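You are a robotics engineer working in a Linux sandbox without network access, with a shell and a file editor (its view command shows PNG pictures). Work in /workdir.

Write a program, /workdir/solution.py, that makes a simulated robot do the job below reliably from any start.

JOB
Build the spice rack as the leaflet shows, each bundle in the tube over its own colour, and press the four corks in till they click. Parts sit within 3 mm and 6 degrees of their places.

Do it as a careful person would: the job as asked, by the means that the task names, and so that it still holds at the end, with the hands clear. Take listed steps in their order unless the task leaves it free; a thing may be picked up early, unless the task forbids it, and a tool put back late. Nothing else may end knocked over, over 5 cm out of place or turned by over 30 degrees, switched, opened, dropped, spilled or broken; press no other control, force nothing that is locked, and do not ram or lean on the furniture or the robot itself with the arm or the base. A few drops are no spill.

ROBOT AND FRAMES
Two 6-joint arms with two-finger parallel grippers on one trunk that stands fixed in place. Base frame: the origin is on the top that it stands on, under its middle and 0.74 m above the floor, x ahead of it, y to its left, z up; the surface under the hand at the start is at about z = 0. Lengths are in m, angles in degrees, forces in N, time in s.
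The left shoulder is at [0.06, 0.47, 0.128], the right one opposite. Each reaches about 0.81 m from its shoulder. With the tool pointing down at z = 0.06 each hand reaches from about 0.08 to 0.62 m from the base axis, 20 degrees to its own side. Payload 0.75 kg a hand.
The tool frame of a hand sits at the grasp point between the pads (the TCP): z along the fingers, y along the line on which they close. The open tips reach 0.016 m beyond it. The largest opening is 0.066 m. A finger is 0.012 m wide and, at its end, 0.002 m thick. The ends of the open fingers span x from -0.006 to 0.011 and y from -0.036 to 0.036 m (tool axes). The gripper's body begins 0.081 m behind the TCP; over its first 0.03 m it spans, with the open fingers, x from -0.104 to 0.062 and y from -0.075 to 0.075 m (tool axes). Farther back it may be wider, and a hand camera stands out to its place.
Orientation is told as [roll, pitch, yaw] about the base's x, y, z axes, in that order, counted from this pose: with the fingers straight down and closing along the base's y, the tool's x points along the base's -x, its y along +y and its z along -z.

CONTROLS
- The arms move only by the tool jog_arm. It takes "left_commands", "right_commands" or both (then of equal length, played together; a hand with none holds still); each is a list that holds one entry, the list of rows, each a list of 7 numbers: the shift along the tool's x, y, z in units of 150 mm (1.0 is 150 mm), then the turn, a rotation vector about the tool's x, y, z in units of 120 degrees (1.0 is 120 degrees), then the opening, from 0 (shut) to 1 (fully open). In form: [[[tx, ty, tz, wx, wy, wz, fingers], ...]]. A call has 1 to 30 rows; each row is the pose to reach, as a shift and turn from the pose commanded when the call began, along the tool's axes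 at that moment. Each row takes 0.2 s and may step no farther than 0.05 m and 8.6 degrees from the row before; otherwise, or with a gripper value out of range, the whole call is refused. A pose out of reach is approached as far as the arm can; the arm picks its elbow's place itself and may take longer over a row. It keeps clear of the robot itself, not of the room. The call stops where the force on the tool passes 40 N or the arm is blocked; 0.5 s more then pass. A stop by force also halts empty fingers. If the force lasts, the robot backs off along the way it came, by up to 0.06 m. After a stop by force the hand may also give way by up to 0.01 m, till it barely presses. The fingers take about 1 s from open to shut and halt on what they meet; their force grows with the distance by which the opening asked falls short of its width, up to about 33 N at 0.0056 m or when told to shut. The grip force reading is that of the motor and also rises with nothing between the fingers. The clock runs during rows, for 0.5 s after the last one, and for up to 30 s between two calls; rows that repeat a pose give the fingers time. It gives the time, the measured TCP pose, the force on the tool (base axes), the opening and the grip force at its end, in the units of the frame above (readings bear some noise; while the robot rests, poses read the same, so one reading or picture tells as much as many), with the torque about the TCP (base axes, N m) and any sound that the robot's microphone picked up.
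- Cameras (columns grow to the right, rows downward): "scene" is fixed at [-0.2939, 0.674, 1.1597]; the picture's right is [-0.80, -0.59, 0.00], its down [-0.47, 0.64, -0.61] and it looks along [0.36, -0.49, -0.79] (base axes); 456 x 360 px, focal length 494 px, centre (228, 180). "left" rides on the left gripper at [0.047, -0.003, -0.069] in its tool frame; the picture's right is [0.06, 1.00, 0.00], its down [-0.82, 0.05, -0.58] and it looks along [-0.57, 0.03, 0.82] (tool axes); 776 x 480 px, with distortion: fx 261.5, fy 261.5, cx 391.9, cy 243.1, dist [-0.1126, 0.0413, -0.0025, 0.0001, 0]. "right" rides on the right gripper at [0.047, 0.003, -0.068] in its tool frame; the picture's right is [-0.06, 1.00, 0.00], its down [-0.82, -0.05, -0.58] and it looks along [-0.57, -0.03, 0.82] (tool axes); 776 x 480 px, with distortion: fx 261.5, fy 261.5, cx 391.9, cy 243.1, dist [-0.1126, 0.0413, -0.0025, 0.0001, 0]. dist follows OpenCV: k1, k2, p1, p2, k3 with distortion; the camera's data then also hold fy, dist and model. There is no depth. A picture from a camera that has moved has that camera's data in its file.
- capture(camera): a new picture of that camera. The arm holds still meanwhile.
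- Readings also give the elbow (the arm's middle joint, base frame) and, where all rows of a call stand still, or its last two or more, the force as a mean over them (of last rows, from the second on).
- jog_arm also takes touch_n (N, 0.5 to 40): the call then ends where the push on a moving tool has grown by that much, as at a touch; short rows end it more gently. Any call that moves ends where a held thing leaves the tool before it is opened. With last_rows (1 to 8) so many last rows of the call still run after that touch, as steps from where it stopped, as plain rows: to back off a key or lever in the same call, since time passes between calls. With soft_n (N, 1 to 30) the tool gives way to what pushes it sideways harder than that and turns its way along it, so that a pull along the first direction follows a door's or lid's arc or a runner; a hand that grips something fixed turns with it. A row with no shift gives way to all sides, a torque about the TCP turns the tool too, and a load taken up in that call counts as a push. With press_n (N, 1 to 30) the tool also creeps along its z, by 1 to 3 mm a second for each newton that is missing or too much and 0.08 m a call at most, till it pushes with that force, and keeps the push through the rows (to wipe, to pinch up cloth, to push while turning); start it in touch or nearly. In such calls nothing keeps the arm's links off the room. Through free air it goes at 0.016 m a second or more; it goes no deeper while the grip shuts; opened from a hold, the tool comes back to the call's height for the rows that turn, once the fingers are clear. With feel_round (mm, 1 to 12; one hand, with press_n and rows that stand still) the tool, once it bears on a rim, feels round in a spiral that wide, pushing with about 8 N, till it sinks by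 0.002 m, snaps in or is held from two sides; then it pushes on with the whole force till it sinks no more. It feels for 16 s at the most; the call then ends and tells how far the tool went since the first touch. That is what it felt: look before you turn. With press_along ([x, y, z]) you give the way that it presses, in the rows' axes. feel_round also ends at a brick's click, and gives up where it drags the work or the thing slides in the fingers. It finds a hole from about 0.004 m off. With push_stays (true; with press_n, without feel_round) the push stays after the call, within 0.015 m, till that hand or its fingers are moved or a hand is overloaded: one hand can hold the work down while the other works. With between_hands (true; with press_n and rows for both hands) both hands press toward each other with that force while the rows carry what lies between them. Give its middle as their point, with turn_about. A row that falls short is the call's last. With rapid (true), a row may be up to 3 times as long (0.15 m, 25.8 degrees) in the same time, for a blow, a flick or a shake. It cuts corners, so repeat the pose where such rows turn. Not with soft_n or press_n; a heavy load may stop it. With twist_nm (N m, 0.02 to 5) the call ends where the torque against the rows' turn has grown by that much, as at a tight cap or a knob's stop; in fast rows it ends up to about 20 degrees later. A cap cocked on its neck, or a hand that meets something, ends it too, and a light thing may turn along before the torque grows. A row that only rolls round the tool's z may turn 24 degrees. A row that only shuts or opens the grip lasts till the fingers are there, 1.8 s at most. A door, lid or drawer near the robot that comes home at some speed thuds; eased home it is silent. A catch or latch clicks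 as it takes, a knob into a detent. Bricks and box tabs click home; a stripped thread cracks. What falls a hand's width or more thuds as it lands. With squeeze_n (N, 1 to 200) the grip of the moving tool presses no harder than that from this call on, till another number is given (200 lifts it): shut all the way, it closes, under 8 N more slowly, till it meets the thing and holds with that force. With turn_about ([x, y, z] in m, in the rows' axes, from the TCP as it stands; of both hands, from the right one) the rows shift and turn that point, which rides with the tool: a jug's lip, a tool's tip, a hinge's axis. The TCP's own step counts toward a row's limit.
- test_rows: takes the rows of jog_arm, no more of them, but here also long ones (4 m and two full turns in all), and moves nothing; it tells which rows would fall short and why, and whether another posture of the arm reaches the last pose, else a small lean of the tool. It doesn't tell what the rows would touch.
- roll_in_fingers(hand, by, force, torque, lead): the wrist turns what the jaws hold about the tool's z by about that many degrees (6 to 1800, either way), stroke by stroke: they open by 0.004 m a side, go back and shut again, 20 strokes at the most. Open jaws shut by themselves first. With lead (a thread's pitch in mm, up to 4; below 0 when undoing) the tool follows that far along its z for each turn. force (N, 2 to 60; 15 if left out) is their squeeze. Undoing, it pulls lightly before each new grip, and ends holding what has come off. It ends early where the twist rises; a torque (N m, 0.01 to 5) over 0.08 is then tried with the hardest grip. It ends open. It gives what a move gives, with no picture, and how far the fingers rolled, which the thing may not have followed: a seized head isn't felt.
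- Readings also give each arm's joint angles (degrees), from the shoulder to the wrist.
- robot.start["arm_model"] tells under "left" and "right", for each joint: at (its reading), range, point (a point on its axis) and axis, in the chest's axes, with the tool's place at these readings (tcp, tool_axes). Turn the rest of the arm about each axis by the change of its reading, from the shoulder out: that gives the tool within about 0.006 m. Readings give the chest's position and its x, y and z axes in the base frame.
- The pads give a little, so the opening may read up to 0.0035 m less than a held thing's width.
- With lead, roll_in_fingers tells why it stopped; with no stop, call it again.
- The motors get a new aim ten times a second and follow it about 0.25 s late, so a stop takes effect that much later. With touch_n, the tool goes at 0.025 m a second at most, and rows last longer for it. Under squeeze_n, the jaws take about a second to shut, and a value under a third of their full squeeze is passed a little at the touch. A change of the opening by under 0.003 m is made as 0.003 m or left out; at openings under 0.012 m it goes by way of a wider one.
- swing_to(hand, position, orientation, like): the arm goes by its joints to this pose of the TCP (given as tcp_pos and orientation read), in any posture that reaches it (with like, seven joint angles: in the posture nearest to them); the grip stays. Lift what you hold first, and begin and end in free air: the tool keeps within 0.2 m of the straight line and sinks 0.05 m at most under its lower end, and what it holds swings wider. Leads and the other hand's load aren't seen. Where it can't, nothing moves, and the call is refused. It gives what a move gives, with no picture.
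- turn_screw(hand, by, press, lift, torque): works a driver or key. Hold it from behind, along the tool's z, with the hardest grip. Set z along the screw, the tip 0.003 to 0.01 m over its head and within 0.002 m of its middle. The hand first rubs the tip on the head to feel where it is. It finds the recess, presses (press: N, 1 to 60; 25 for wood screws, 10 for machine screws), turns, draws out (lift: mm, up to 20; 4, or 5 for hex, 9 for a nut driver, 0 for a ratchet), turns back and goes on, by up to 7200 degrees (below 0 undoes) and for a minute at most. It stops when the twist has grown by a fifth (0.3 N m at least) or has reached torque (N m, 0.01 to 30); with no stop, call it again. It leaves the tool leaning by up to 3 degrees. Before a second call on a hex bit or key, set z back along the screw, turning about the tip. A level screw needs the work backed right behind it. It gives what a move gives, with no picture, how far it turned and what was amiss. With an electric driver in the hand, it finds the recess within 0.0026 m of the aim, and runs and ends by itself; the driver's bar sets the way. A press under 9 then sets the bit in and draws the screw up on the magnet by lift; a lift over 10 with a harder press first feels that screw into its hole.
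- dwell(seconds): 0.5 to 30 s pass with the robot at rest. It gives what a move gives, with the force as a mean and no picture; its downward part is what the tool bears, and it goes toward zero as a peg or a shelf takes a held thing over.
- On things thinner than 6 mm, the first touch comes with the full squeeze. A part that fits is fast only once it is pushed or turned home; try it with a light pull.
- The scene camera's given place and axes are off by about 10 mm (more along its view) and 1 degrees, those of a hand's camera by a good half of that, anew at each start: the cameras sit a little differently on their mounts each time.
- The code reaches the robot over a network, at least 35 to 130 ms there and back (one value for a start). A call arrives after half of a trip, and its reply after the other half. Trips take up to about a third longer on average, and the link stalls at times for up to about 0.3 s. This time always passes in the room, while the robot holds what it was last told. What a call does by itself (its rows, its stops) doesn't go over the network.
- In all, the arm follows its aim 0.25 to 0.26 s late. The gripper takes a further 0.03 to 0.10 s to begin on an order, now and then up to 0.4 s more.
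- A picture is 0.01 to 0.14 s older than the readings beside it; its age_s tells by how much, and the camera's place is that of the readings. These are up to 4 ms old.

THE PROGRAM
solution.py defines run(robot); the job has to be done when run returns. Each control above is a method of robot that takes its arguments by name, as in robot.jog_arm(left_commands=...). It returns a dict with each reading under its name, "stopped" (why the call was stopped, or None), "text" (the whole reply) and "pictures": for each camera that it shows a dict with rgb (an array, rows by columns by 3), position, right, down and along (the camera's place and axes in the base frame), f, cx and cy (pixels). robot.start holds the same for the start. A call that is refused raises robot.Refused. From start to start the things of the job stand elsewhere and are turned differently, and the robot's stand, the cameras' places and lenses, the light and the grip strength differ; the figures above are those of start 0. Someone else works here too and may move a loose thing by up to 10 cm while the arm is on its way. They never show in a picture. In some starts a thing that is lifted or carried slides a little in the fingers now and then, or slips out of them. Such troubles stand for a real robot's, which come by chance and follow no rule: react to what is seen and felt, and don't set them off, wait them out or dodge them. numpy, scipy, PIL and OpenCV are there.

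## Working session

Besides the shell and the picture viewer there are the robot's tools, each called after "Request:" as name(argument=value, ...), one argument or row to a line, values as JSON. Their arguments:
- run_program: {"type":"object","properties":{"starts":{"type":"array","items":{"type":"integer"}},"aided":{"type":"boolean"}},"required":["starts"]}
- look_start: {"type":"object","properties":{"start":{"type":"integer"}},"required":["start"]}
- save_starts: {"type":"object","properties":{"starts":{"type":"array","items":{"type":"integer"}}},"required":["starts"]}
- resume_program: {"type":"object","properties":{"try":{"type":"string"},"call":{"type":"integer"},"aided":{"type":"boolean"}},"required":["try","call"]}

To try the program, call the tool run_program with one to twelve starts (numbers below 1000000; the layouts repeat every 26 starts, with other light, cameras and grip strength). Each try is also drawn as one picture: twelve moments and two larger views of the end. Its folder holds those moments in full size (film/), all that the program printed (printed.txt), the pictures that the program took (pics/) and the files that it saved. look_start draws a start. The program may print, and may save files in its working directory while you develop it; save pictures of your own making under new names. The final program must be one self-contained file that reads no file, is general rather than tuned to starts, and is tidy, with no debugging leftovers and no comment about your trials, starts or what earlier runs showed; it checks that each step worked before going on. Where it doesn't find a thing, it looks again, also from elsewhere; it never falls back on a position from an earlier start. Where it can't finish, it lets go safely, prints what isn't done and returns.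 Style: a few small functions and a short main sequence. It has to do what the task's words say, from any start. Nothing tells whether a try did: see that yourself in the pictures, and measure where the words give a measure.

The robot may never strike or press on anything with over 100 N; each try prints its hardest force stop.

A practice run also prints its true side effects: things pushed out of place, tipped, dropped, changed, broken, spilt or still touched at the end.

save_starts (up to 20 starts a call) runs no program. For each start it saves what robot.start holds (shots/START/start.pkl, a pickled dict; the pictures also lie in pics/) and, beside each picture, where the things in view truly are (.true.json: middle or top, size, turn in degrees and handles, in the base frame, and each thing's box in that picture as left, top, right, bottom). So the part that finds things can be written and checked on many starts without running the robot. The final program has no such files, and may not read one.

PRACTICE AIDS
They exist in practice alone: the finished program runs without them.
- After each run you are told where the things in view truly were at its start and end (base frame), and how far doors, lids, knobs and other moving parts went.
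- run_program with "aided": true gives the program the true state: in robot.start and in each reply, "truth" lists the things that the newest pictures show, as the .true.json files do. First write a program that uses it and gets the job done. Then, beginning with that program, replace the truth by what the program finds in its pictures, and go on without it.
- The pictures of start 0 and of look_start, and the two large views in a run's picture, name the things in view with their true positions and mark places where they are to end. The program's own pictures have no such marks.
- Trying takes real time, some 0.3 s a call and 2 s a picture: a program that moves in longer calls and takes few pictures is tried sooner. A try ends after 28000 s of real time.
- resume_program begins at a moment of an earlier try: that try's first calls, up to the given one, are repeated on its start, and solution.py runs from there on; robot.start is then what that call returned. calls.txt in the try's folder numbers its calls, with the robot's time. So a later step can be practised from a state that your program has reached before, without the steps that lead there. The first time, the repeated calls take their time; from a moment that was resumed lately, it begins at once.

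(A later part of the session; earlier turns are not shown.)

```bash
cd /workdir; cat src/a_geom.py src/b_shapes.py src/c_vision.py
```

```text
"""Builds the spice rack: posts, rail, tubes, bundles, corks.

Both arms are first calibrated on the rack's foot. Each part is then found in the hand cameras,
picked up, measured in the grip by the other hand's camera, eased into its place and checked.
Poses are 4x4 matrices in the base frame, in metres; the shapes are written in millimetres.
"""
import contextlib
import copy
import itertools
from collections import namedtuple
from dataclasses import dataclass, replace

import cv2
import numpy as np
from scipy.ndimage import uniform_filter1d
from scipy.optimize import least_squares, linear_sum_assignment
from scipy.spatial import ConvexHull
from scipy.spatial.transform import Rotation

X, Y, Z = np.eye(3)
DEG, MM = np.pi / 180, 1e-3
DOWN = np.diag([-1.0, 1.0, -1.0])
inv, norm = np.linalg.inv, np.linalg.norm


class Trouble(Exception):
    """A step did not work out."""


# ---------------------------------------------------------------- poses and solids

def rot(vector):
    return cv2.Rodrigues(np.array(vector, float))[0]


def rotvec(matrix):
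    return Rotation.from_matrix(matrix[:3, :3]).as_rotvec()


def pose(rotation=np.eye(3), position=(0, 0, 0)):
    matrix = np.eye(4)
    matrix[:3, :3], matrix[:3, 3] = rotation, position
    return matrix


def shift(vector):
    return pose(position=vector)


def twist(six):
    return pose(rot(six[3:]), six[:3])


def flat(x, y, yaw):
    return pose(rot(Z * yaw), (x, y, 0))


def move(matrix, points):
    return np.asarray(points) @ matrix[:3, :3].T + matrix[:3, 3]


def unit(vector):
    return vector / (norm(vector, axis=-1, keepdims=True) + 1e-12)


def bearing(vector):
    return np.arctan2(vector[1], vector[0])


def blend(start, end, share):
    """The pose that lies this share of the way from start to end."""
    turned = rot(rotvec(end @ inv(start)) * share) @ start[:3, :3]
    return pose(turned, start[:3, 3] + (end - start)[:3, 3] * share)


def leaning(azimuth, tilt, roll=0.0):
    """Tool axes with the fingers leaning out of the vertical toward the azimuth."""
    return rot(Z * azimuth) @ rot(-Y * tilt) @ DOWN @ rot(Z * roll)


def disc(radius, z, x=0, corners=24):
    angle = np.arange(corners) * 2 * np.pi / corners
    radius = radius * (1 + 3.3 / corners ** 2)
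    return np.c_[x + radius * np.cos(angle), radius * np.sin(angle), np.full(corners, z)] * MM


def rod(radius, z0, z1, corners=24):
    return np.vstack([disc(radius, z0, 0, corners), disc(radius, z1, 0, corners)])


def rect(xs, ys, z):
    return np.array([[xs[i], ys[j], z] for i, j in ((0, 0), (1, 0), (1, 1), (0, 1))]) * MM


def box(xs, ys, zs):
    return np.vstack([rect(xs, ys, z) for z in zs])


class Hull:
    """Convex pieces, each spanned by two rings of corners: their planes and points on them."""

    def __init__(self, pieces, spacing=10):
        self.planes = np.array([self.faces(piece) for piece in pieces])
        self.skin = np.vstack([self.dots(piece, spacing * MM) for piece in pieces])

    @staticmethod
    def faces(piece):
        planes = np.unique(ConvexHull(piece).equations.round(6), axis=0)
        return np.resize(planes, (14, 4))

    @staticmethod
    def dots(piece, spacing):
        def line(a, b, **options):
            return np.linspace(a, b, int(norm(b - a, axis=-1).max() / spacing) + 2, **options)

        low, high = np.split(piece, 2)
        rings = [*line(low, high), *((end + end.mean(0)) / 2 for end in (low, high))]
        points = np.vstack([line(a, b)[1:] for ring in rings
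                            for a, b in zip(ring, np.roll(ring, 1, 0))])
        return points[np.unique((points / spacing * 1.5).round(), axis=0, return_index=True)[1]]


def planes_of(bodies):
    return np.concatenate([hull.planes @ inv(where) for hull, where in bodies])


def skin_of(bodies):
    return np.vstack([move(where, hull.skin) for hull, where in bodies])


def heights(planes, points):
    """How far each point lies outside each plane: pieces by planes by points."""
    points = np.c_[points, np.ones(len(points))].astype(np.float32)
    return (planes.reshape(-1, 4).astype(np.float32) @ points.T).reshape(len(planes), 14, -1)


def gap(bodies, planes):
    return float(heights(planes, skin_of(bodies)).max(1).min())


# ---------------------------------------------------------------- what the parts look like

# A paint is a colour relative to the table top's, as log red/green, log blue/green, log
# brightness and thin-line darkness, and the change of colour to expect on entering its edge.
Paint = namedtuple("Paint", "mean spread edge")
DARKER, REDDER, YELLOWER = (-0.6, -0.6, -0.6), (1.4, -1.4, 0), (0.6, 0.6, -1.2)
BASALT = Paint((0.15, 0.10, -0.8, 0), (0.09, 0.07, 0.7, 9), None)
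PIT = Paint((0.15, 0.08, -2.5, 0), (0.4, 0.4, 1.1, 9), DARKER)
LABEL = Paint((0.3, -0.6, -0.4, 0), (0.9, 0.45, 1.0, 9), None)
BORE = Paint(None, None, DARKER)
WOOD = Paint((0.70, -0.45, -1.0, 0), (0.2, 0.35, 0.8, 9), REDDER)
CORK_TAN = Paint((0.50, -0.44, -0.5, 0), (0.11, 0.17, 0.6, 9), REDDER)
BAND_TAN = Paint((0.39, -0.29, -0.3, 0), (0.12, 0.17, 0.6, 9), REDDER)
GLASS = Paint((0.03, 0.0, -0.2, 0.07), (0.08, 0.07, 0.7, 0.055), "line")
PAPER = Paint((0.15, 0.01, 0.25, 0), (0.08, 0.08, 0.45, 9), None)
BARE = Paint((0, 0, -0.1, 0), (0.06, 0.07, 0.7, 9), None)
SPICES = {
    "vanilla": Paint((0.33, -0.03, -1.7, 0), (0.2, 0.2, 0.8, 9), DARKER),
    "cinnamon": Paint((0.73, -0.52, -1.0, 0), (0.25, 0.4, 0.9, 9), REDDER),
    "lemongrass": Paint((-0.07, -0.78, -0.7, 0), (0.17, 0.42, 0.9, 9), YELLOWER),
    "vetiver": Paint((0.28, -0.34, -0.35, 0), (0.09, 0.15, 0.8, 9), YELLOWER),
}

SOCKETS, POST_HOLES = (-69, -23, 23, 69), (-110, 110)
LABELS = [rect((x - 17, x + 17), (-39, -25), 33) for x in SOCKETS]

# look: painted pieces, the foremost first; rests: the ways it may lie on the table; sure: the
# least match from above and the least outline fit that count as seeing it; holds: the points
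# to take it by; width: across the fingers; reversible: either end may lead.
@dataclass(eq=False)
class Kind:
    name: str
    look: list
    hull: Hull
    rests: list
    sure: tuple
    holds: list = ()
    width: float = 0
    reversible: bool = False


def lying(anchor, radius):
    return pose(rot(Y * np.pi / 2), np.array([-anchor, 0, radius]) * MM)


def holes(socket, post, z):
    return [disc(socket, z, x) for x in SOCKETS] + [disc(post, z, x) for x in POST_HOLES]


FOOT = Kind("foot", [(PIT, holes(13.4, 7.2, 33)), (LABEL, LABELS),
                     (BASALT, [box((-130, 130), (-42, 42), (3, 33))])],
            Hull([box((-130, 130), (-42, 42), (0, 33))]), [np.eye(4)], (0.3, 0.65))
BOARD = np.vstack([rect((0, 1), (-210, 210), 5), rect((149, 150), (-210, 210), 266)])
LEAFLET = Kind("leaflet", [(PAPER, [BOARD])],
               Hull([np.vstack([rect((-6, 190), (-213, 213), 0), rect((145, 160), (-213, 213), 270)])]),
               [np.eye(4)], (0.15, 0.5))
LEAFLET_EDGE = replace(LEAFLET, look=[(PAPER, [rect((0, 16), (-210, 210), 0)]),
                                      (BARE, [rect((-20, -2), (-210, 210), 0)])])
RAIL = Kind("rail", [(BORE, holes(13.7, 7.5, 15)), (WOOD, [box((-130, 130), (-23, 23), (0, 15))])],
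            Hull([box((-130, 130), (-23, 23), (0, 15))]), [np.eye(4)], (0.42, 0.5),
            [(x, 0, 7.5) for x in (0, -23, 23, -46, 46)], 46 * MM)
POST = Kind("post", [(WOOD, [rod(10.4, 20, 80), rod(6.9, 0, 100)])],
            Hull([rod(10.5, 20, 80, 12), rod(7, 0, 100, 12)]), [lying(50, 10.5)], (0.42, 0.5),
            [(0, 0, 62), (0, 0, 69)], 21 * MM, True)
TUBE = Kind("tube", [(BAND_TAN, [rod(13.3, 128, 140)]), (GLASS, [rod(11.3, 3, 160)])],
            Hull([rod(13, 0, 160, 12)]), [lying(134, 13)], (0.21, 0.1),
            [(0, 0, 118), (0, 0, 146)], 26 * MM)
CORK = Kind("cork", [(CORK_TAN, [rod(14.4, 12, 25.5), np.vstack([disc(9, 0), disc(10.2, 12)])])],
            Hull([rod(14.5, 12, 26, 12), rod(10, 0, 12, 12)]), [np.eye(4)], (0.5, 0.35),
            [(0, 0, 24)], 29 * MM)
BUNDLES = {name: Kind(name + " bundle", [(paint, [rod(7, 0, 136)])], Hull([rod(8, 0, 136, 12)]),
                      [lying(68, 8)], (0.35, 0.2), [(0, 0, 122)], 16 * MM, True)
           for name, paint in SPICES.items()}
KIT = [(RAIL, 1), (POST, 2), (CORK, 4), *((kind, 1) for kind in BUNDLES.values()), (TUBE, 4)]

FINGER = Hull([np.vstack([rect((-6, 6), (0, 2), 16), rect((-38, 38), (0, 26), -50)]),
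               box((-35, 35), (0, 26), (-76, -50))], 7)
HAND = Hull([box((-38, 32), (-77, 77), (-103, -73)), box((30, 64), (-18, 18), (-120, -62)),
             box((-110, -30), (-27, 27), (-135, -86)), rod(38, -235, -100, 8)], 18)
FOREARM = Hull([rod(38, -30, 270, 8)], 35)
ARM_BASE = Hull([rod(100, -128, -70, 12), rod(58, -70, 100, 12)], 50)
TRUNK = Hull([rod(55, 0, 70, 12), rod(35, 70, 900, 12)], 200)
UNSEEN = Hull([box((0, 900), (-900, 900), (0, 35)),
               np.vstack([rect((470, 900), (-400, 400), 0), rect((620, 900), (-400, 400), 270)])], 2000)
TABLE = Hull([box((-2000, 2000), (-2000, 2000), (-500, 0))], 4000)


class Part:
    def __init__(self, kind, where, home=False):
        self.kind, self.pose, self.home = kind, where, home

    @property
    def body(self):
        return self.kind.hull, self.pose

    @property
    def middle(self):
        return move(self.pose, self.kind.hull.skin.mean(0))


# ---------------------------------------------------------------- seeing

def remap(image, pixels):
    pixels = pixels.astype(np.float32)
    return cv2.remap(image, pixels[..., 0], pixels[..., 1], cv2.INTER_LINEAR,
                     borderMode=cv2.BORDER_REPLICATE)


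class View:
    """A hand camera's picture, the camera's pose, and the planes of what blocks its sight."""

    def __init__(self, picture, camera, blocks, table_colour=None):
        self.camera, self.eye, self.blocks = camera, camera[:3, 3], blocks
        self.focal = np.array([picture["f"], picture["fy"]])
        self.centre, self.lens = np.array([picture["cx"], picture["cy"]]), picture["dist"]
        self.rgb = cv2.GaussianBlur(picture["rgb"].astype(np.float32), (0, 0), 0.7) + 6
        self.table_colour = self.commonest() if table_colour is None else table_colour
        self.rgb *= 130 / self.table_colour

    def commonest(self):
        """The table's colour: the commonest among the bright spots where the table is."""
        spots = np.mgrid[0.08:0.55:0.01, -0.5:0.5:0.01, 0:1].reshape(3, -1).T
        colours = remap(self.rgb, self.pixel(spots[self.sees(spots)])[None])[0]
        colours = colours[colours[:, 1] > np.percentile(colours[:, 1], 30)]
        redness = colours[:, 0] / colours[:, 1]
        return np.median(colours[redness < np.percentile(redness, 20) + 0.03], 0)

    def behind(self, bodies):
        """The same view, with these bodies in its way too."""
        view = copy.copy(self)
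        view.blocks = np.concatenate([self.blocks, *(planes_of([body]) for body in bodies)])
        return view

    def pixel(self, points):
        local = (points - self.eye) @ self.camera[:3, :3]
        x, y = (local[..., i] / np.maximum(local[..., 2], 1e-3) for i in (0, 1))
        k1, k2, p1, p2, _ = self.lens
        r = np.minimum(x * x + y * y, 4)
        scale = 1 + r * (k1 + r * k2)
        return np.stack([x * scale + 2 * p1 * x * y + p2 * (r + 2 * x * x),
                         y * scale + 2 * p2 * x * y + p1 * (r + 2 * y * y)], -1) * self.focal + self.centre

    def sees(self, points):
        inside = (abs(self.pixel(points) - self.centre) < self.centre - 12).all(1)
        return inside & in_sight(self.eye, points, self.blocks)

    def contour(self, piece):
        """Points along a convex piece's silhouette, their pixels and outward normals."""
        local = (piece - self.eye) @ self.camera[:3, :3]
        depth = np.maximum(local[:, 2:], 0.012)
        flatly = local[:, :2] / depth
        order = cv2.convexHull(flatly.astype(np.float32), returnPoints=False)[:, 0]
        order = np.r_[order, order[0]]
        run = np.r_[0, np.cumsum(norm(np.diff(flatly[order], axis=0), axis=1))]
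        count = int(np.clip(run[-1] * self.focal[0] / 2.5, 8, 500))
        at = np.interp((np.arange(count) + 0.5) * run[-1] / count, run, np.arange(len(run)))
        a, b, share = order[at.astype(int)], order[at.astype(int) + 1], (at % 1)[:, None]
        wa, wb = (1 - share) / depth[a], share / depth[b]
        points = (piece[a] * wa + piece[b] * wb) / (wa + wb)
        pixels = self.pixel(points)
        along = self.pixel(points + 1e-3 * (piece[b] - piece[a])) - pixels
        return points, pixels, unit(along[:, ::-1] * (1, -1))

    def outline(self, look, where):
        """The visible edges of a part at this pose, piece by piece."""
        def free(mask, pixels):
            return remap(mask, pixels[None])[0] < 128

        cover, edges = np.zeros(self.rgb.shape[:2], np.uint8), []
        for paint, pieces in look:
            contours, before = [self.contour(move(where, piece)) for piece in pieces], cover.copy()
            for _, pixels, _ in contours:
                cv2.fillPoly(cover, [np.clip(pixels * 8, -1e5, 1e5).astype(np.int32)], 255, shift=3)
            for points, pixels, normals in contours:
                ok = free(cover, pixels + 2 * normals) & free(before, pixels - 2 * normals)
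                ok &= self.sees(points)
                if ok.sum() > 2:
                    edges.append((paint, points[ok], pixels[ok], normals[ok]))
        return edges

    def strength(self, paint, pixels, normals, offsets):
        """How well the paint's edge shows at each of these offsets along the normals."""
        def colour(extra):
            return remap(self.rgb, pixels[:, None] + (offsets + extra)[:, None] * normals[:, None])

        if paint.edge == "line":
            dip = np.minimum(colour(-2.5), colour(2.5)).mean(2) - colour(0).mean(2)
            return 4 * uniform_filter1d(np.clip(dip, -6, 6), 11, axis=0)
        step = colour(-1) - colour(1)
        return uniform_filter1d(norm(step, axis=2) if paint.edge is None else step @ paint.edge, 3, axis=0)

    def edges(self, look, where, span):
        """Rows of: outline point, its pixel shift per metre, offset to the edge found, weight."""
        rows, offsets = [np.zeros((0, 8))], np.arange(-span, span + 0.1, 0.5)
        for paint, points, pixels, normals in self.outline(look, where):
            strength = self.strength(paint, pixels, normals, offsets)
            best = (strength * np.exp(-0.5 * (offsets / span) ** 2)).argmax(1).clip(1, len(offsets) - 2)
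            a, b, c = (strength[np.arange(len(best)), best + i] for i in (-1, 0, 1))
            offset = offsets[best] + 0.25 * np.clip((a - c) / np.minimum(a - 2 * b + c, -1e-6), -2, 2)
            nudged = self.pixel(points[:, None] + 1e-5 * np.eye(3)) - pixels[:, None]
            slope = (nudged * normals[:, None]).sum(2) / 1e-5
            rows.append(np.c_[points, slope, offset, np.clip(b / 12 - 0.3, 0, 1)])
        return np.vstack(rows)


def in_sight(eye, points, planes):
    """Which of the points no convex piece hides from the eye."""
    start, end = heights(planes, eye[None]), heights(planes, points)
    near = ~((start > 0) & (end > 0)).any(1).all(1) & (start > 0).any((1, 2))
    start, end = start[near], end[near]
    crossing = start / np.where(start == end, 1e-9, start - end)
    enter = np.where(start > 0, np.where(end > 0, 2, crossing), 0).max(1)
    leave = np.where((start <= 0) & (end > 0), crossing, 1).min(1)
    return (enter >= leave).all(0)


Fit = namedtuple("Fit", "pose score cover")


def fit(views, look, guess, spread, frame=None, spans=(6, 4, 3, 2, 2), start=(0,) * 6):
    """Moves the guess till its outline lies on the pictures' edges.

    spread: the expected error in mm and degrees, along and about the axes of the frame.
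    The score is the share of the outline that found its edge."""
    frame = shift(guess[:3, 3]) if frame is None else frame
    prior = np.diag(1 / (np.array(spread) * np.repeat([MM, DEG], 3)) ** 2)
    error = np.array(start, float)
    for span in spans:
        where = frame @ twist(error) @ inv(frame) @ guess
        rows = np.vstack([view.edges(look, where, span) for view in views])
        slope = rows[:, 3:6] @ frame[:3, :3]
        slope = np.c_[slope, np.cross(move(inv(frame), rows[:, :3]) - error[:3], slope)]
        wanted = rows[:, 6] + slope @ error
        for tolerance in np.geomspace(span, max(span / 5, 0.4), 6):
            weight = rows[:, 7] / (1 + ((wanted - slope @ error) / tolerance) ** 2) ** 2
            stiffness = slope.T @ (slope * weight[:, None]) + prior
            error = np.linalg.solve(stiffness, slope.T @ (weight * wanted))
    score = (rows[:, 7] * (abs(wanted - slope @ error) < 0.9)).sum() / max(len(rows), 30)
    return Fit(frame @ twist(error) @ inv(frame) @ guess, score, inv(stiffness))


CELL = 0.002


class Map:
    """The views' colours laid out on a level plane, seen from above."""

    def __init__(self, views, height, low, high):
        self.low = np.array(low[:2])
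        xs, ys = (np.arange(a, b, CELL) for a, b in zip(low[:2], high[:2]))
        spots = np.stack(np.meshgrid(xs, ys, [height]), -1)[:, :, 0]
        total, weights = 0, 1e-12
        for view in views:
            coarse = spots[::3, ::3]
            seen = view.sees(coarse.reshape(-1, 3)).reshape(coarse.shape[:2])
            seen = seen.repeat(3, 0).repeat(3, 1)[:len(ys), :len(xs)]
            ray = view.eye - spots
            weight = seen * (ray[..., 2] / norm(ray, axis=2)) ** 12 / ray[..., 2] ** 2
            total = total + weight[..., None] * remap(colour_measures(view.rgb), view.pixel(spots))
            weights = weights + weight
        self.colours, self.seen = total / weights[..., None], (weights > 1e-3).astype(np.float32)

    def erase(self, part):
        corners = (skin_of([part.body])[:, :2] - self.low) / CELL
        cv2.fillConvexPoly(self.seen, cv2.convexHull(corners.round().astype(np.int32)), 0)

    def matches(self, look, rest):
        """For each cell the best match of the part's top view, and the turn that gives it."""
        painted = [None if paint.mean is None else likeness(self.colours, paint) * self.seen
                   for paint, _ in look]
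        radius = max(norm(move(rest, piece)[:, :2], axis=1).max() for _, pieces in look for piece in pieces)
        size, best, turns = int(radius / CELL) + 5, np.full(self.seen.shape, -1.0), np.zeros(self.seen.shape)
        for yaw in np.arange(0, 2 * np.pi, max(3 * DEG, 0.005 / radius)):
            cover, scores = np.zeros((2 * size + 1,) * 2, np.uint8), []
            for (paint, pieces), image in zip(look, painted):
                inside = top_view(paint, [move(flat(0, 0, yaw) @ rest, piece) for piece in pieces], size)
                inside, cover = inside & ~cover, cover | inside
                if image is not None:
                    rim = cv2.dilate(inside, np.ones((5, 5))) & ~inside
                    stencil = inside / inside.sum() - rim / rim.sum()
                    scores.append(cv2.filter2D(image, -1, stencil, borderType=cv2.BORDER_CONSTANT))
            score = np.maximum(scores, 0).prod(0) ** (1 / len(scores))
            turns[score > best], best = yaw, np.maximum(best, score)
        return best, turns

    def candidates(self, kind, count):
        """Likely poses of a part on the table, the best first."""
        found = []
        for rest in kind.rests:
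            best, turns = self.matches(kind.look, rest)
            rows, columns = np.nonzero((best == cv2.dilate(best, np.ones((11, 11)))) & (best > 0.15))
            found += [(best[r, c], flat(*(self.low + CELL * np.array([c, r])), turns[r, c]) @ rest)
                      for r, c in zip(rows, columns)]
        return sorted(found, key=lambda item: -item[0])[:count]


def colour_measures(rgb):
    logs = np.log(rgb / 130)
    bright = logs.mean(2)
    dip = cv2.morphologyEx(bright, cv2.MORPH_BLACKHAT, np.ones((5, 5)))
    return np.dstack([logs[..., 0] - logs[..., 1], logs[..., 2] - logs[..., 1], bright, dip])


def likeness(colours, paint):
    return (1 / (1 + (((colours - paint.mean) / paint.spread) ** 2).sum(-1) ** 2)).astype(np.float32)


def top_view(paint, pieces, size):
    mask = np.zeros((2 * size + 1,) * 2, np.uint8)
    for piece in pieces:
        corners = cv2.convexHull(((piece[:, :2] / CELL + size) * 8).astype(np.int32))
        if paint.edge == "line":
            cv2.polylines(mask, [corners], True, 1, 2, shift=3)
        else:
            cv2.fillConvexPoly(mask, corners, 1, shift=3)
    return mask
```

```bash
cd /workdir; cat src/d_arm.py src/e_world.py
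```

```text
# ---------------------------------------------------------------- the arms

WIDE_OPEN = 0.066


def camera_pose(picture):
    axes = np.c_[picture["right"], picture["down"], picture["along"]]
    return pose(Rotation.from_matrix(axes).as_matrix(), picture["position"])


class Arm:
    """One arm's kinematics and moves. Joints and poses are the true ones, as calibrated."""

    def __init__(self, robot, side):
        model = robot.start["arm_model"][side]
        self.robot, self.side, self.partner = robot, side, None
        self.signs = np.array([-1, 1, 1, -1, 1, -1]) if side == "left" else np.ones(6)
        self.limits = np.sort([self.radians(ends) for ends in np.transpose(model["range"])], axis=0)
        spans = np.diff([*np.array(model["point"])[[1, 3, 5]], model["tcp"]], axis=0)
        waist, shoulder = self.radians(model["at"])[:2]
        self.shoulder = np.add(model["point"][1], robot.start["chest position"])
        self.links = norm(spans, axis=1)
        self.bend = np.arctan2(spans[0] @ rot(Z * waist) @ X, spans[0, 2]) - shoulder
        self.errors = np.zeros(12)
        self.load, self.grip, self.opening, self.table_colour = None, None, WIDE_OPEN, None
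        self.note(robot.start)
        self.aim = self.read
        self.mount = inv(self.forward(self.read)) @ camera_pose(robot.start["pictures"][side])

    def radians(self, angles):
        return np.delete(angles, 2) * self.signs * DEG

    def note(self, reply):
        axes = Rotation.from_euler("xyz", reply[self.side + "_orientation"], degrees=True).as_matrix()
        rough = self.radians(reply[self.side + "_joint angles"])
        fine = self.postures(pose(axes @ DOWN, reply[self.side + "_tcp_pos"]), -1)
        self.read = next((q for q in fine if abs(q - rough).max() < DEG), rough)
        self.width, self.reply = reply[self.side + "_width"], reply

    def call(self, control, **arguments):
        reply = getattr(self.robot, control)(**arguments)
        self.note(reply)
        self.partner.note(reply)

    def forearm(self, q):
        waist = rot(Z * q[0])
        elbow = self.shoulder + waist @ rot(Y * (q[1] + self.bend)) @ Z * self.links[0]
        return pose(waist @ rot(Y * (q[1] + q[2])), elbow)

    def forward(self, q):
        wrist = pose(rot(Z * q[3]) @ rot(Y * q[4]) @ rot(Z * q[5]), Z * self.links[1])
        return self.forearm(q) @ wrist @ shift(Z * self.links[2])

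    def postures(self, tool, margin=4 * DEG):
        """The sets of joint angles that give this tool pose."""
        upper, fore, hand = self.links
        wrist = tool[:3, 3] - tool[:3, 2] * hand - self.shoulder
        cosine = (wrist @ wrist - upper ** 2 - fore ** 2) / (2 * upper * fore)
        if abs(cosine) >= 1:
            return []
        elbow, waist = np.arccos(cosine), bearing(wrist)
        lift = np.arccos(wrist[2] / norm(wrist)) - np.arctan2(fore * np.sin(elbow), upper + fore * cosine)
        rest = (rot(Z * waist) @ rot(Y * (lift + elbow))).T @ tool[:3, :3]
        both = np.array([[waist, lift - self.bend, elbow + self.bend, bearing(way * rest[:, 2]),
                          way * np.arccos(np.clip(rest[2, 2], -1, 1)),
                          np.arctan2(way * rest[2, 1], -way * rest[2, 0])] for way in (1, -1)])
        return [q for q in both if (q > self.limits[0] + margin).all() and (q < self.limits[1] - margin).all()]

    def follow(self, tool, q, margin=DEG):
        """The posture for this tool pose that continues posture q, if there is one."""
        return next((new for new in self.postures(tool, margin) if abs(new - q).max() < 60 * DEG), None)

    def camera(self, read, errors=None):
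        """The camera's pose at these joint readings. errors: six joint offsets, six of the mount."""
        errors = self.errors if errors is None else errors
        return self.forward(read + errors[:6]) @ self.mount @ twist(errors[6:])

    def play(self, q):
        """How far the aim has to lead each joint to move it against friction, backward and forward."""
        reach = self.links[:2] @ np.sin([q[1] + self.bend, q[1] + q[2]])
        return np.array([[-0.1, -0.3 - 4.5 * reach, -0.8, -0.18, -0.22, -0.12],
                         [0.1, 0.3 - 1.3 * reach, 0.0, 0.18, 0.22, 0.12]]) * DEG

    @property
    def q(self):
        return self.read + self.errors[:6]

    @property
    def tool(self):
        return self.forward(self.q)

    def fingers(self, tool, opening):
        return [(FINGER, tool @ pose(rot(Z * turn)) @ shift(Y * opening / 2)) for turn in (0, np.pi)]

    def limbs(self, q):
        return [(HAND, self.forward(q)), (FOREARM, self.forearm(q))]

    def bodies(self, q):
        """The arm in this posture, with what it holds."""
        tool = self.forward(q)
        held = [(self.load.kind.hull, tool @ inv(self.grip))] if self.load else []
        return self.fingers(tool, self.width) + self.limbs(q) + held

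    def aims(self, path):
        """What to command so that the soft joints pass through these postures."""
        before, lead, aims = self.q, self.aim - self.read, []
        for q in path:
            back, forth = self.play(q)
            lead = np.where(q - before > 2e-4, np.maximum(lead, forth), lead)
            lead = np.where(q - before < -2e-4, np.minimum(lead, back), lead)
            before = np.where(abs(q - before) > 2e-4, q, before)
            aims.append(q - self.errors[:6] + lead)
        return aims

    def stages(self, start, end):
        """Cuts a move of the joints into swings in which the tool goes fairly straight."""
        tips = np.array([self.forward(q)[:3, 3] for q in np.linspace(start, end, 7)])
        straight = norm(tips - np.linspace(tips[0], tips[-1], 7), axis=1).max() < 0.12
        if straight and tips[:, 2].min() > min(tips[[0, -1], 2]) - 0.03 and abs(end - start).max() < 150 * DEG:
            return [end]
        cuts = [start + (end - start) * share for share in (0.5, 0.35, 0.65)]
        cut = max(cuts, key=lambda q: min(abs(q[4]), 15 * DEG))
        return self.stages(start, cut) + self.stages(cut, end)

    def swing(self, q):
        """Goes by the joints to this posture. Tells whether the robot took the order."""
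        back, forth = self.play(q)
        aim = q - self.errors[:6] + np.where(q > self.q, forth, back)
        tool = self.forward(aim)
        angles = Rotation.from_matrix(tool[:3, :3] @ DOWN).as_euler("xyz", degrees=True)
        try:
            self.call("swing_to", hand=self.side, position=tool[:3, 3].tolist(), orientation=angles.tolist(),
                      like=np.insert(aim * self.signs / DEG, 2, 0).tolist())
        except self.robot.Refused:
            return False
        self.aim = aim
        if self.reply["stopped"] or abs(self.q - q).max() > 8 * DEG:
            self.aim = self.read
            raise Trouble(f"the {self.side} arm was stopped on its way")
        return True

    def jog(self, aims, **options):
        steps = [inv(self.forward(self.aim)) @ self.forward(aim) for aim in aims]
        rows = [[*(step[:3, 3] / 0.15), *(rotvec(step) / (120 * DEG)), self.opening / WIDE_OPEN]
                for step in steps]
        self.call("jog_arm", **{self.side + "_commands": [np.array(rows).tolist()]}, **options)
        self.aim = self.read if self.reply["stopped"] or "press_n" in options else aims[-1]

    def glide(self, goal, pace=0.008):
        """Moves the tool along a straight line."""
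        start, path = self.tool, [self.q]
        length = max(norm((goal - start)[:3, 3]) / pace, norm(rotvec(goal @ inv(start))) / (3 * DEG))
        for share in np.linspace(0, 1, int(np.clip(length + 1, 2, 30)) + 1)[1:]:
            path.append(self.follow(blend(start, goal, share), path[-1]))
            if path[-1] is None:
                raise Trouble(f"the {self.side} arm cannot reach along there")
        try:
            self.jog(self.aims(path[1:]))
        except self.robot.Refused as refusal:
            raise Trouble(f"the {self.side} arm cannot glide there: {refusal}") from refusal

    def open_to(self, width, **options):
        if width != self.opening:
            self.opening = width
            self.jog([self.aim], **options)


# ---------------------------------------------------------------- moving about and looking

SIGHT_LINE = 12 * DEG


class World:
    """The arms, what is known to be on the table, and safe ways among it all."""

    def __init__(self, robot):
        self.robot, self.arms = robot, [Arm(robot, side) for side in ("left", "right")]
        self.arms[0].partner, self.arms[1].partner = self.arms[::-1]
        self.fixed = [(TRUNK, np.eye(4))] + [(ARM_BASE, shift(arm.shoulder)) for arm in self.arms]
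        self.unseen = [(UNSEEN, np.eye(4))]
        self.parts, self.foot, self.sightings, self.built = [], None, [], {}
        self.chance = np.random.default_rng(0)

    def things(self, *without):
        held = [arm.load for arm in self.arms]
        return self.fixed + [part.body for part in self.parts if part not in (*without, *held)]

    def obstacles(self, arm):
        other = arm.partner
        return planes_of(self.things() + self.unseen + other.bodies(other.q) + [(TABLE, np.eye(4))])

    def detours(self, arm, goal):
        """Lists of postures to go by: none, then over either end, then ever more at random."""
        def over(q):
            return [arm.follow(shift(Z * height) @ arm.forward(q), q) if height else q for height in (0, 0.05, 0.1, 0.16)]

        for a, b in sorted(itertools.product(range(4), repeat=2), key=sum):
            yield [over(arm.q)[a]] * (a > 0) + [over(goal)[b]] * (b > 0)
        for spread in np.linspace(0.5, 2, 200):
            noise = self.chance.normal((0, -0.2, -0.1, 0, 0, 0), (0.2, 0.2, 0.2, 0.3, 0.4, 0.4), (3, 6)) * spread
            vias = np.clip(np.linspace(arm.q, goal, 3) + noise, *(arm.limits + [[0.1], [-0.1]]))
            yield from ([vias[1]], [vias[0], vias[2]])

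    def routes(self, arm, goal):
        """Ways to the goal with room all round; near its ends, with as much room as there."""
        def room(q):
            return gap(arm.bodies(q), planes)

        def free(a, b):
            count = int(abs(b - a) @ [40, 40, 35, 15, 20, 10]) + 3
            return all(room(q) > min(0.03, *(there + 0.05 * abs(q - end).max() for end, there in ends))
                       for q in self.chance.permutation(np.linspace(a, b, count)[1:]))

        planes, start = self.obstacles(arm), arm.q
        ends = [(q, room(q) - 0.003) for q in (start, goal)]
        for vias in self.detours(arm, goal):
            legs = list(zip([start, *vias], [*vias, goal]))
            if all(q is not None and abs(q[4]) > 14 * DEG for q in vias) and all(free(*leg) for leg in legs):
                yield [q for leg in legs for q in arm.stages(*leg)]

    def travel(self, arm, goal):
        for attempt in range(5):
            stops = next(itertools.islice(self.routes(arm, goal), attempt, None), None)
            if stops is None:
                break
            if all(arm.swing(q) for q in stops):
                return
        raise Trouble(f"the {arm.side} arm finds no free way")

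    def postures(self, arm, tools):
        """The postures for these tool poses that have room and keep the wrist well bent."""
        planes = self.obstacles(arm)
        for tool in tools:
            for q in sorted(arm.postures(tool), key=lambda q: abs(q[3])):
                if abs(q[4]) > 15 * DEG and gap(arm.bodies(q), planes) > 0.025:
                    yield q

    def reach(self, arm, postures):
        """Goes to the first of these postures that there is a way to. Tells whether there was one."""
        for q in itertools.islice(postures, 6):
            with contextlib.suppress(Trouble):
                self.travel(arm, q)
                return True
        return False

    def park(self, arm):
        side = np.sign(arm.shoulder[1])
        tools = [pose(DOWN, (0.25, side * y, z)) for y in (0.4, 0.5) for z in (0.25, 0.32)]
        if norm((arm.tool - tools[0])[:3]) > 0.1:
            self.reach(arm, self.postures(arm, tools))

    def view(self, arm):
        """A new picture from this hand."""
        return self.view_of(arm, self.robot.capture(camera=arm.side)["pictures"][arm.side])

    def view_of(self, arm, picture):
        other = arm.partner
        hands = planes_of(arm.fingers(arm.tool, arm.width) + other.bodies(other.q)[:4])
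        hands[..., 3] -= 0.007 if self.unseen else 0.002
        view = View(picture, arm.camera(arm.read), hands, arm.table_colour)
        view.arm, view.read = arm, arm.read
        return view


def looking(arm, point, azimuth, slant, distance, roll=0):
    """The tool pose from which the hand's camera looks at the point."""
    axes = leaning(azimuth, slant, roll)
    return pose(axes @ rot(Y * SIGHT_LINE), point - axes[:, 2] * distance) @ shift(-arm.mount[:3, 3])
```

```bash
cd /workdir; cat src/f_survey.py src/g_plan.py src/h_work.py src/i_job.py
```

```text
# ---------------------------------------------------------------- calibrating and finding

Sighting = namedtuple("Sighting", "view part found")
ERROR_SPREAD = np.repeat([0.02, 0.06, 0.006, 0.01], 3)
TABLE_CORNERS = (0.03, -0.62), (0.7, 0.62)
LOOSELY, ON_TABLE = (20, 20, 20, 4, 4, 4), (6, 6, 0.3, 0.1, 0.1, 4)
WIDE_SPANS = (12, 8, 6, 4, 3, 2, 2)
SURVEY = [(0.2, 0.12), (0.37, 0.12), (0.48, 0.32), (0.34, 0.35), (0.2, 0.38)]
SURVEY_MORE = [(0.14, 0.22), (0.28, 0.0), (0.42, 0.02), (0.42, 0.22), (0.5, 0.45), (0.33, 0.52)]


def adjust(world):
    """Fits both arms' errors and the sighted parts' places to all sightings. Gives the misfits."""
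    parts = list(dict.fromkeys(sighting.part for sighting in world.sightings))
    floor = np.diag([2e-4] * 3 + [1e-3] * 3) ** 2
    weights = [inv(np.linalg.cholesky(4 * sighting.found.cover + floor)) for sighting in world.sightings]

    def unpack(values):
        places = [shift(part.pose[:3, 3]) @ flat(*step) @ pose(part.pose[:3, :3])
                  for part, step in zip(parts, values[24:].reshape(-1, 3))]
        return dict(zip(world.arms, values[:24].reshape(2, 12))), dict(zip(parts, places))

    def misfits(values):
        errors, places = unpack(values)
        rows = [values[:24] / np.tile(ERROR_SPREAD, 2), values[24:]]
        for (view, part, found), weight in zip(world.sightings, weights):
            expected = view.camera @ inv(view.arm.camera(view.read, errors[view.arm])) @ places[part]
            rows.append(weight @ np.r_[(expected - found.pose)[:3, 3], rotvec(expected @ inv(found.pose))])
        return np.concatenate(rows)

    start = np.r_[world.arms[0].errors, world.arms[1].errors, np.zeros(3 * len(parts))]
    best = least_squares(misfits, start, x_scale=1e-3, loss="soft_l1", f_scale=2, ftol=1e-3, max_nfev=15)
    errors, places = unpack(best.x)
    for arm in world.arms:
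        arm.errors = errors[arm]
    for part in parts:
        part.pose = places[part]
    return abs(best.fun[len(start):]).reshape(-1, 6).max(1)


def sight(view, part):
    """Fits the part in this one picture, beginning where the present calibration expects it."""
    guess = view.camera @ inv(view.arm.camera(view.read)) @ part.pose
    return Sighting(view, part, fit([view], part.kind.look, guess, LOOSELY, spans=(3, 2, 2)))


def spot_foot(view, guess=None):
    """The foot as this one picture shows it, if it does."""
    fits = [fit([view], FOOT.look, guess, LOOSELY, spans=spans)
            for spans in (WIDE_SPANS, WIDE_SPANS[3:]) if guess is not None]
    if all(found.score < 0.8 for found in fits):
        corners = TABLE_CORNERS if guess is None else (guess[:3, 3] - 0.22, guess[:3, 3] + 0.22)
        fits += [fit([view], FOOT.look, where, LOOSELY, spans=WIDE_SPANS)
                 for _, where in Map([view], 0.033, *corners).candidates(FOOT, 2)]
    return max((found for found in fits if found.score > 0.65), key=lambda found: found.score, default=None)


def tour(world, spots):
    """Pictures from each hand over these spots of its side of the table."""
    for arm in world.arms:
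        world.park(arm.partner)
        for x, y in spots:
            tools = [pose(DOWN, (x, y * np.sign(arm.shoulder[1]), z)) for z in (0.22, 0.27, 0.31)]
            if world.reach(arm, world.postures(arm, tools)):
                yield world.view(arm)


def find_foot(world):
    for view in tour(world, [(0.26, 0.02), *SURVEY]):
        if found := spot_foot(view):
            return Part(FOOT, flat(*found.pose[:2, 3], bearing(found.pose[:, 0])), True)
    raise Trouble("the foot is nowhere to be seen")


def orbit(world, arm, count):
    """Sights the foot from postures as unlike as can be, refining the calibration with each."""
    def apart(q, others):
        return min(norm((q - other) * (1, 2, 1, 0.5, 1, 0.3)) for other in others)

    world.park(arm.partner)
    top, used = move(world.foot.pose, Z * 0.033), []
    left = list(world.postures(arm, [
        looking(arm, top, azimuth * DEG, slant * DEG, distance, roll) for azimuth in range(0, 360, 30)
        for slant, distance in ((15, 0.22), (35, 0.2), (45, 0.26), (55, 0.2)) for roll in (0, np.pi)]))
    for _ in range(min(len(left), count + 5)):
        left.sort(key=lambda q: apart(q, used) if used else -apart(q, [arm.q]))
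        if len(used) < count and world.reach(arm, [left.pop()]):
            view = world.view(arm)
            if found := spot_foot(view, world.foot.pose):
                world.sightings.append(Sighting(view, world.foot, found))
                used.append(arm.q)
                adjust(world)


def calibrate(world):
    """Calibrates both arms on the foot; all over again if the sightings disagree."""
    for _ in range(4):
        world.sightings = []
        for arm in world.arms:
            arm.errors = np.zeros(12)
        world.foot = find_foot(world)
        for arm, count in zip(world.arms * 2, (9, 9, 1)):
            orbit(world, arm, count)
        world.sightings = [sight(view, part) for view, part, _ in world.sightings]
        scores = [[found.score for view, _, found in world.sightings if view.arm is arm] for arm in world.arms]
        if all(len(some) >= 6 and min(some) > 0.55 for some in scores) and np.median(adjust(world)) < 4:
            world.parts = [world.foot]
            return
    raise Trouble("the arms could not be calibrated")


def nearest_views(views, part, count):
    worth = {view: view.sees(skin_of([part.body])).mean() / norm(view.eye - part.middle) ** 2 for view in views}
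    return [view for view in sorted(views, key=worth.get, reverse=True)[:count] if worth[view] > 2]


def find(chart, views, kind, count, known):
    """Up to count parts of this kind, the clearest first, that keep clear of the known ones."""
    found = []
    for match, guess in chart.candidates(kind, 2 * count + 3):
        part = Part(kind, guess)
        near = nearest_views(views, part, 2)
        if len(found) < count and match > kind.sure[0] and near:
            part.pose, score, _ = fit(near, kind.look, guess, ON_TABLE, shift(part.middle))
            others = planes_of([other.body for other in known + found])
            if score > kind.sure[1] and gap([part.body], others) > -0.005:
                found.append(part)
                chart.erase(part)
    return found


def find_leaflet(chart, views):
    fits = [fit(views, LEAFLET.look, guess, (15, 15, 1, 0.1, 2, 3), spans=WIDE_SPANS)
            for _, guess in chart.candidates(LEAFLET_EDGE, 6) if guess[0, 0] > 0.7]
    best = max(fits, key=lambda found: found.score, default=None)
    return [Part(LEAFLET, best.pose, True)] if best and best.score > LEAFLET.sure[1] else []


def survey(world):
    """Looks the table over and notes where the loose parts lie; from more spots if any is missing."""
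    views = []
    for spots in (SURVEY, SURVEY_MORE):
        views += tour(world, spots)
        fixed = [part for part in world.parts if part.home]
        clear = [view.behind([part.body for part in fixed if part.kind is not LEAFLET]) for view in views]
        chart, loose, missing = Map(clear, 0.012, *TABLE_CORNERS), [], 0
        if not any(part.kind is LEAFLET for part in fixed):
            leaflet = find_leaflet(chart, clear)
            fixed, missing = fixed + leaflet, not leaflet
        for kind, count in KIT:
            count -= sum(part.kind is kind for part in fixed)
            found = find(chart, clear, kind, count, fixed + loose) if count else []
            loose, missing = loose + found, missing + count - len(found)
        world.parts = fixed + loose
        if not missing:
            break
    if any(part.kind is LEAFLET for part in world.parts):
        world.unseen = []
    for arm in world.arms:
        if colours := [view.table_colour for view in views if view.arm is arm]:
            arm.table_colour = np.median(colours, 0)


# ---------------------------------------------------------------- planning a transfer

# A seat: where a part is let go, in the foot's frame; how far above that it meets the first rim;
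# and the rims that guide it, as (part, point of that part) pairs.
Seat = namedtuple("Seat", "kind x z entry guides")
# A plan: the part's pose as taken, the tool in the part's frame, the fingers' opening, the
# posture above the part, and the part's pose when let go.
Plan = namedtuple("Plan", "cost arm part lying grip opening above goal")
TILTS = np.array([-20, 0, 15, 30, 45]) * DEG
RISE, HOVER, BACK_OFF = 0.06, 0.035, 0.035


def grasps(part):
    """Ways to take a part where it lies, as (the part's pose, the tool's pose)."""
    kind = part.kind
    turned = shift(part.middle) @ flat(0, 0, np.pi) @ shift(-part.middle) @ part.pose
    for lying in [part.pose, turned][:1 + (kind.reversible or kind is RAIL)]:
        if kind is RAIL:
            ways = [(bearing(lying[:, 0]), tilt) for tilt in TILTS[1:]]
        elif abs(lying[2, 2]) < 0.5:
            ways = [(bearing(-lying[:, 2]), tilt) for tilt in TILTS]
        else:
            ways = itertools.product(np.arange(0, 360, 30) * DEG, TILTS[1:])
        for (azimuth, tilt), hold, roll in itertools.product(ways, kind.holds, (0, np.pi)):
            point, axes = move(lying, np.array(hold) * MM), leaning(azimuth, tilt, roll)
            lowest = point[2] - 0.016 * np.cos(tilt) - 0.006 * abs(np.sin(tilt))
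            yield lying, pose(axes, point - axes[:, 2] * max(0.0015 - lowest, 0) / np.cos(tilt))


def strain(arm, tools):
    """The easiest way to pass through these tool poses without a change of posture: cost, postures."""
    options = [(np.inf, None)]
    for q in arm.postures(tools[0]):
        path = [q]
        for tool in tools[1:]:
            path.append(None if path[-1] is None else arm.follow(tool, path[-1], 4 * DEG))
        if path[-1] is not None and abs(np.array(path)[:, 4]).min() > 14 * DEG:
            qs = np.array(path) / DEG
            limit = np.minimum(qs - arm.limits[0] / DEG, arm.limits[1] / DEG - qs).min()
            cost = sum(max(0, 1 - have / want) * 4 for have, want in
                       ((limit, 12), (abs(qs[:, 4]).min(), 35), (qs[:, 2].min(), 45)))
            options.append((cost + abs(qs[:, 3]).max() / 150, path))
    return min(options, key=lambda option: option[0])


def crowding(arm, path, opening, planes):
    """A cost for how close the open fingers and the arm come to things in these postures."""
    with_table = np.concatenate([planes, planes_of([(TABLE, np.eye(4))])])
    room = min(min(gap(arm.fingers(arm.forward(q), opening), planes), gap(arm.limbs(q), with_table) - 0.012)
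               for q in path)
    return np.inf if room < 0.001 else 0.012 / min(room, 0.012) - 1


def pick_options(world, arm, part):
    planes = planes_of(world.things(part))
    for lying, tool in grasps(part):
        cost, path = strain(arm, [shift(Z * RISE) @ tool, tool])
        if path:
            crowd, spare = min((crowding(arm, path[1:], part.kind.width + 2 * spare, planes) + 0.008 / spare, spare)
                               for spare in (0.003, 0.005, 0.008))
            cost += crowd + abs(part.kind.holds[0][0] - move(inv(lying), tool[:3, 3])[0] / MM) / 30 * (part.kind is RAIL)
            if cost < np.inf:
                yield Plan(cost, arm, part, lying, inv(lying) @ tool, part.kind.width + 2 * spare, path[0], None)


def release_opening(kind):
    return kind.width + 0.008


def best_plan(world, options, goals, entry):
    """The cheapest of the options together with one of the goals, if any can be done."""
    best, planes = None, planes_of(world.things())
    trials = []
    for option, goal in itertools.product(options, goals):
        tool = goal @ option.grip
        cost, path = strain(option.arm, [shift(Z * (entry + HOVER)) @ tool, tool, tool @ shift(-Z * BACK_OFF)])
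        if path:
            trials.append((option.cost + cost + 2 * max(tool[2, 2], 0), option, goal, path))
    for cost, option, goal, path in sorted(trials, key=lambda trial: trial[0]):
        if best and cost >= best.cost:
            break
        cost += crowding(option.arm, path, release_opening(option.part.kind), planes)
        if cost < (best.cost if best else np.inf):
            best = option._replace(cost=cost, goal=goal)
    return best


def seat_poses(world, seat):
    turns = (0, 180) if seat.kind is RAIL else range(0, 360, 15)
    return [world.foot.pose @ shift(np.array([seat.x, 0, seat.z]) * MM) @ flat(0, 0, turn * DEG) for turn in turns]


def plan_transfer(world, seat):
    """The best way to bring some loose part of the right kind to the seat."""
    options = [option for part in world.parts if part.kind is seat.kind and not part.home
               for arm in world.arms for option in pick_options(world, arm, part)]
    options = sorted(options, key=lambda option: option.cost)[:250]
    return best_plan(world, options, seat_poses(world, seat), seat.entry * MM)


# ---------------------------------------------------------------- picking and placing

def steer(arm, goal, tolerance=0.0008, tries=3, pace=0.004):
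    """Glides to the goal again and again till the tool is sideways within the tolerance."""
    for _ in range(tries):
        arm.glide(goal, pace)
        if norm((arm.tool - goal)[:2, 3]) < tolerance and abs((arm.tool - goal)[2, 3]) < 0.0015:
            break


def check_hold(arm):
    if not -0.0055 < arm.width - arm.load.kind.width < 0.003:
        raise Trouble(f"the {arm.load.kind.name} is not in the fingers")


def pick(world, plan):
    arm, part = plan.arm, plan.part
    world.park(arm.partner)
    arm.open_to(WIDE_OPEN)
    world.travel(arm, plan.above)
    view = world.view(arm).behind(world.things(part))
    part.pose, score, _ = fit([view], part.kind.look, plan.lying, (3, 3, 0.3, 0.1, 0.1, 2), shift(part.middle))
    if score < part.kind.sure[1]:
        raise Trouble(f"the {part.kind.name} is no longer where it lay")
    grasp = part.pose @ plan.grip
    arm.open_to(plan.opening)
    steer(arm, shift(Z * 0.03) @ grasp, 0.0012, pace=0.008)
    steer(arm, grasp, 0.0015, 2)
    arm.open_to(0, squeeze_n=200)
    arm.load, arm.grip = part, inv(part.pose) @ shift(Z * (arm.tool - grasp)[2, 3]) @ grasp
    check_hold(arm)
    arm.glide(shift(Z * RISE) @ grasp)
    check_hold(arm)


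def stations(world, arm, points):
    """Two postures from which this arm's camera sees the points well, from different sides."""
    other, centre = arm.partner, np.mean(points, 0)
    blocks = planes_of(world.things() + other.bodies(other.q))
    ring = np.vstack([point + disc(17, z, 0, 8) for point in points for z in (1, 12)])
    distance = 0.16 + 0.5 * norm(points[0] - centre)
    tools = [looking(arm, centre, azimuth * DEG, slant * DEG, distance + more, roll)
             for azimuth in range(0, 360, 15) for slant in (35, 45, 55, 65) for more in (0, 0.04, 0.09) for roll in (0, np.pi)]
    options = []
    for q in world.postures(arm, tools):
        eye = arm.camera(q - arm.errors[:6])[:3, 3]
        worth = in_sight(eye, ring, blocks).mean() / norm(eye - centre) * (1 - abs(q[3]) / 15)
        worth *= 1.3 - abs(unit(eye - centre)[2] - 0.7)
        options.append((worth, bearing(eye - centre), q))
    pairs = [(a[0] * b[0] * min(abs(np.sin(a[1] - b[1])), 0.9) / (8 + abs(a[2] - b[2]).sum()), a[2], b[2])
             for a, b in itertools.combinations(sorted(options, key=lambda option: -option[0])[:120], 2)]
    if not pairs:
        raise Trouble("there is nowhere to watch from")
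    return list(max(pairs, key=lambda pair: pair[0])[1:])


def watch(world, arm, postures):
    views = []
    arm.open_to(WIDE_OPEN)
    for q in sorted(postures, key=lambda q: abs(q - arm.q).sum()):
        if abs(q - arm.q).max() > 2 * DEG:
            world.travel(arm, q)
        views.append(world.view(arm))
    return views


def in_air(look):
    """The look of a part against any background."""
    return [(paint._replace(edge=None) if paint.edge == REDDER else paint, pieces) for paint, pieces in look]


def gauge(world, arm, views, seat, goal):
    """Measures the part in the fingers, and the rims it is to enter. Gives the goal as they show it."""
    part, held = arm.load, arm.tool @ inv(arm.grip)
    found = fit([view.behind(world.things()) for view in views], in_air(part.kind.look), held,
                (3, 3, 3, 3, 3, 3), shift(arm.tool[:3, 3]), WIDE_SPANS[1:])
    if found.score < part.kind.sure[1]:
        raise Trouble(f"the {part.kind.name} cannot be made out in the fingers")
    arm.grip, rims = inv(found.pose) @ arm.tool, []
    for guide, point in seat.guides:
        clear = [view.behind([(part.kind.hull, found.pose), *world.things(guide)]) for view in views]
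        seen = fit(clear, guide.kind.look, guide.pose, (2, 2, 1.5, 0.4, 0.4, 0.5), shift(move(guide.pose, point)))
        if seen.score < guide.kind.sure[1]:
            raise Trouble(f"the {guide.kind.name} is no longer where it stood")
        rims.append(move(seen.pose, point))
    turn = np.arctan(np.tan(bearing(rims[1] - rims[0]) - bearing(goal[:, 0]))) if len(rims) > 1 else 0
    return pose(rot(Z * turn) @ goal[:3, :3], np.mean(rims, 0) - Z * seat.entry * MM)


def height_over(arm, goal):
    return (arm.tool @ inv(arm.grip) - goal)[2, 3]


def place(world, plan, seat):
    arm, part, goal, entry = plan.arm, plan.part, plan.goal, seat.entry * MM
    watcher = arm.partner

    def over(height):
        return shift(Z * height) @ goal @ arm.grip

    world.travel(arm, strain(arm, [over(entry + HOVER), over(0), over(0) @ shift(-Z * BACK_OFF)])[1][0])
    check_hold(arm)
    steer(arm, over(entry + 0.014), 0.002)
    posts = stations(world, watcher, [move(guide.pose, point) for guide, point in seat.guides])
    goal = gauge(world, arm, watch(world, watcher, posts), seat, goal)
    for height in (0.010, 0.007, 0.005, 0.003):
        arm.glide(over(entry + height), 0.002)
    insert(world, arm, seat, goal, posts)
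    arm.open_to(release_opening(part.kind))
    part.pose, part.home, arm.load = goal, True, None
    arm.glide(arm.tool @ shift(-Z * BACK_OFF))
    arm.glide(shift(Z * 0.03) @ arm.tool)
    views = watch(world, watcher, posts)
    return part


def insert(world, arm, seat, goal, posts):
    entry = seat.entry * MM
    for height in np.r_[entry - 0.001, entry - 0.005, np.arange(entry - 0.012, 0, -0.01), -0.003]:
        arm.glide(shift(Z * height) @ goal @ arm.grip, 0.002)
        if height_over(arm, goal) > max(height, 0) + 0.004:
            axes = arm.forward(arm.aim)[:3, :3]
            arm.jog([arm.aim] * 3, press_n=8, feel_round=4, press_along=(-Z @ axes).tolist())


# ---------------------------------------------------------------- the job

def seat_for(world, kind, x):
    foot, built = world.foot, world.built
    if kind is POST:
        return Seat(kind, x, 13, 20, [(foot, np.array([x, 0, 33]) * MM)])
    if kind is RAIL:
        return Seat(kind, x, 93, 20, [(built[POST, hole], Z * 0.1) for hole in POST_HOLES])
    if kind is TUBE:
        rail = built[RAIL, 0]
        return Seat(kind, x, 13, 95, [(rail, np.array([x * np.sign(rail.pose[:, 0] @ foot.pose[:, 0]), 0, 15]) * MM)])
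    z = 161 if kind is CORK else 64
    return Seat(kind, x, z, 173 - z, [(built[TUBE, x], Z * 0.16)])


def fill(world, kind, x):
    seat = seat_for(world, kind, x)
    plan = plan_transfer(world, seat)
    pick(world, plan)
    world.built[kind, x] = place(world, plan, seat)


def label_order(world):
    return list(BUNDLES.values())


def steps(world):
    return [*((POST, x) for x in POST_HOLES), (RAIL, 0), *((TUBE, x) for x in SOCKETS),
            *zip(label_order(world), SOCKETS), *((CORK, x) for x in SOCKETS)]


def build(world):
    for kind, x in steps(world):
        if (kind, x) not in world.built:
            fill(world, kind, x)


def run(robot):
    world = World(robot)
    calibrate(world)
    survey(world)
    build(world)
    for arm in world.arms:
        world.park(arm)
```

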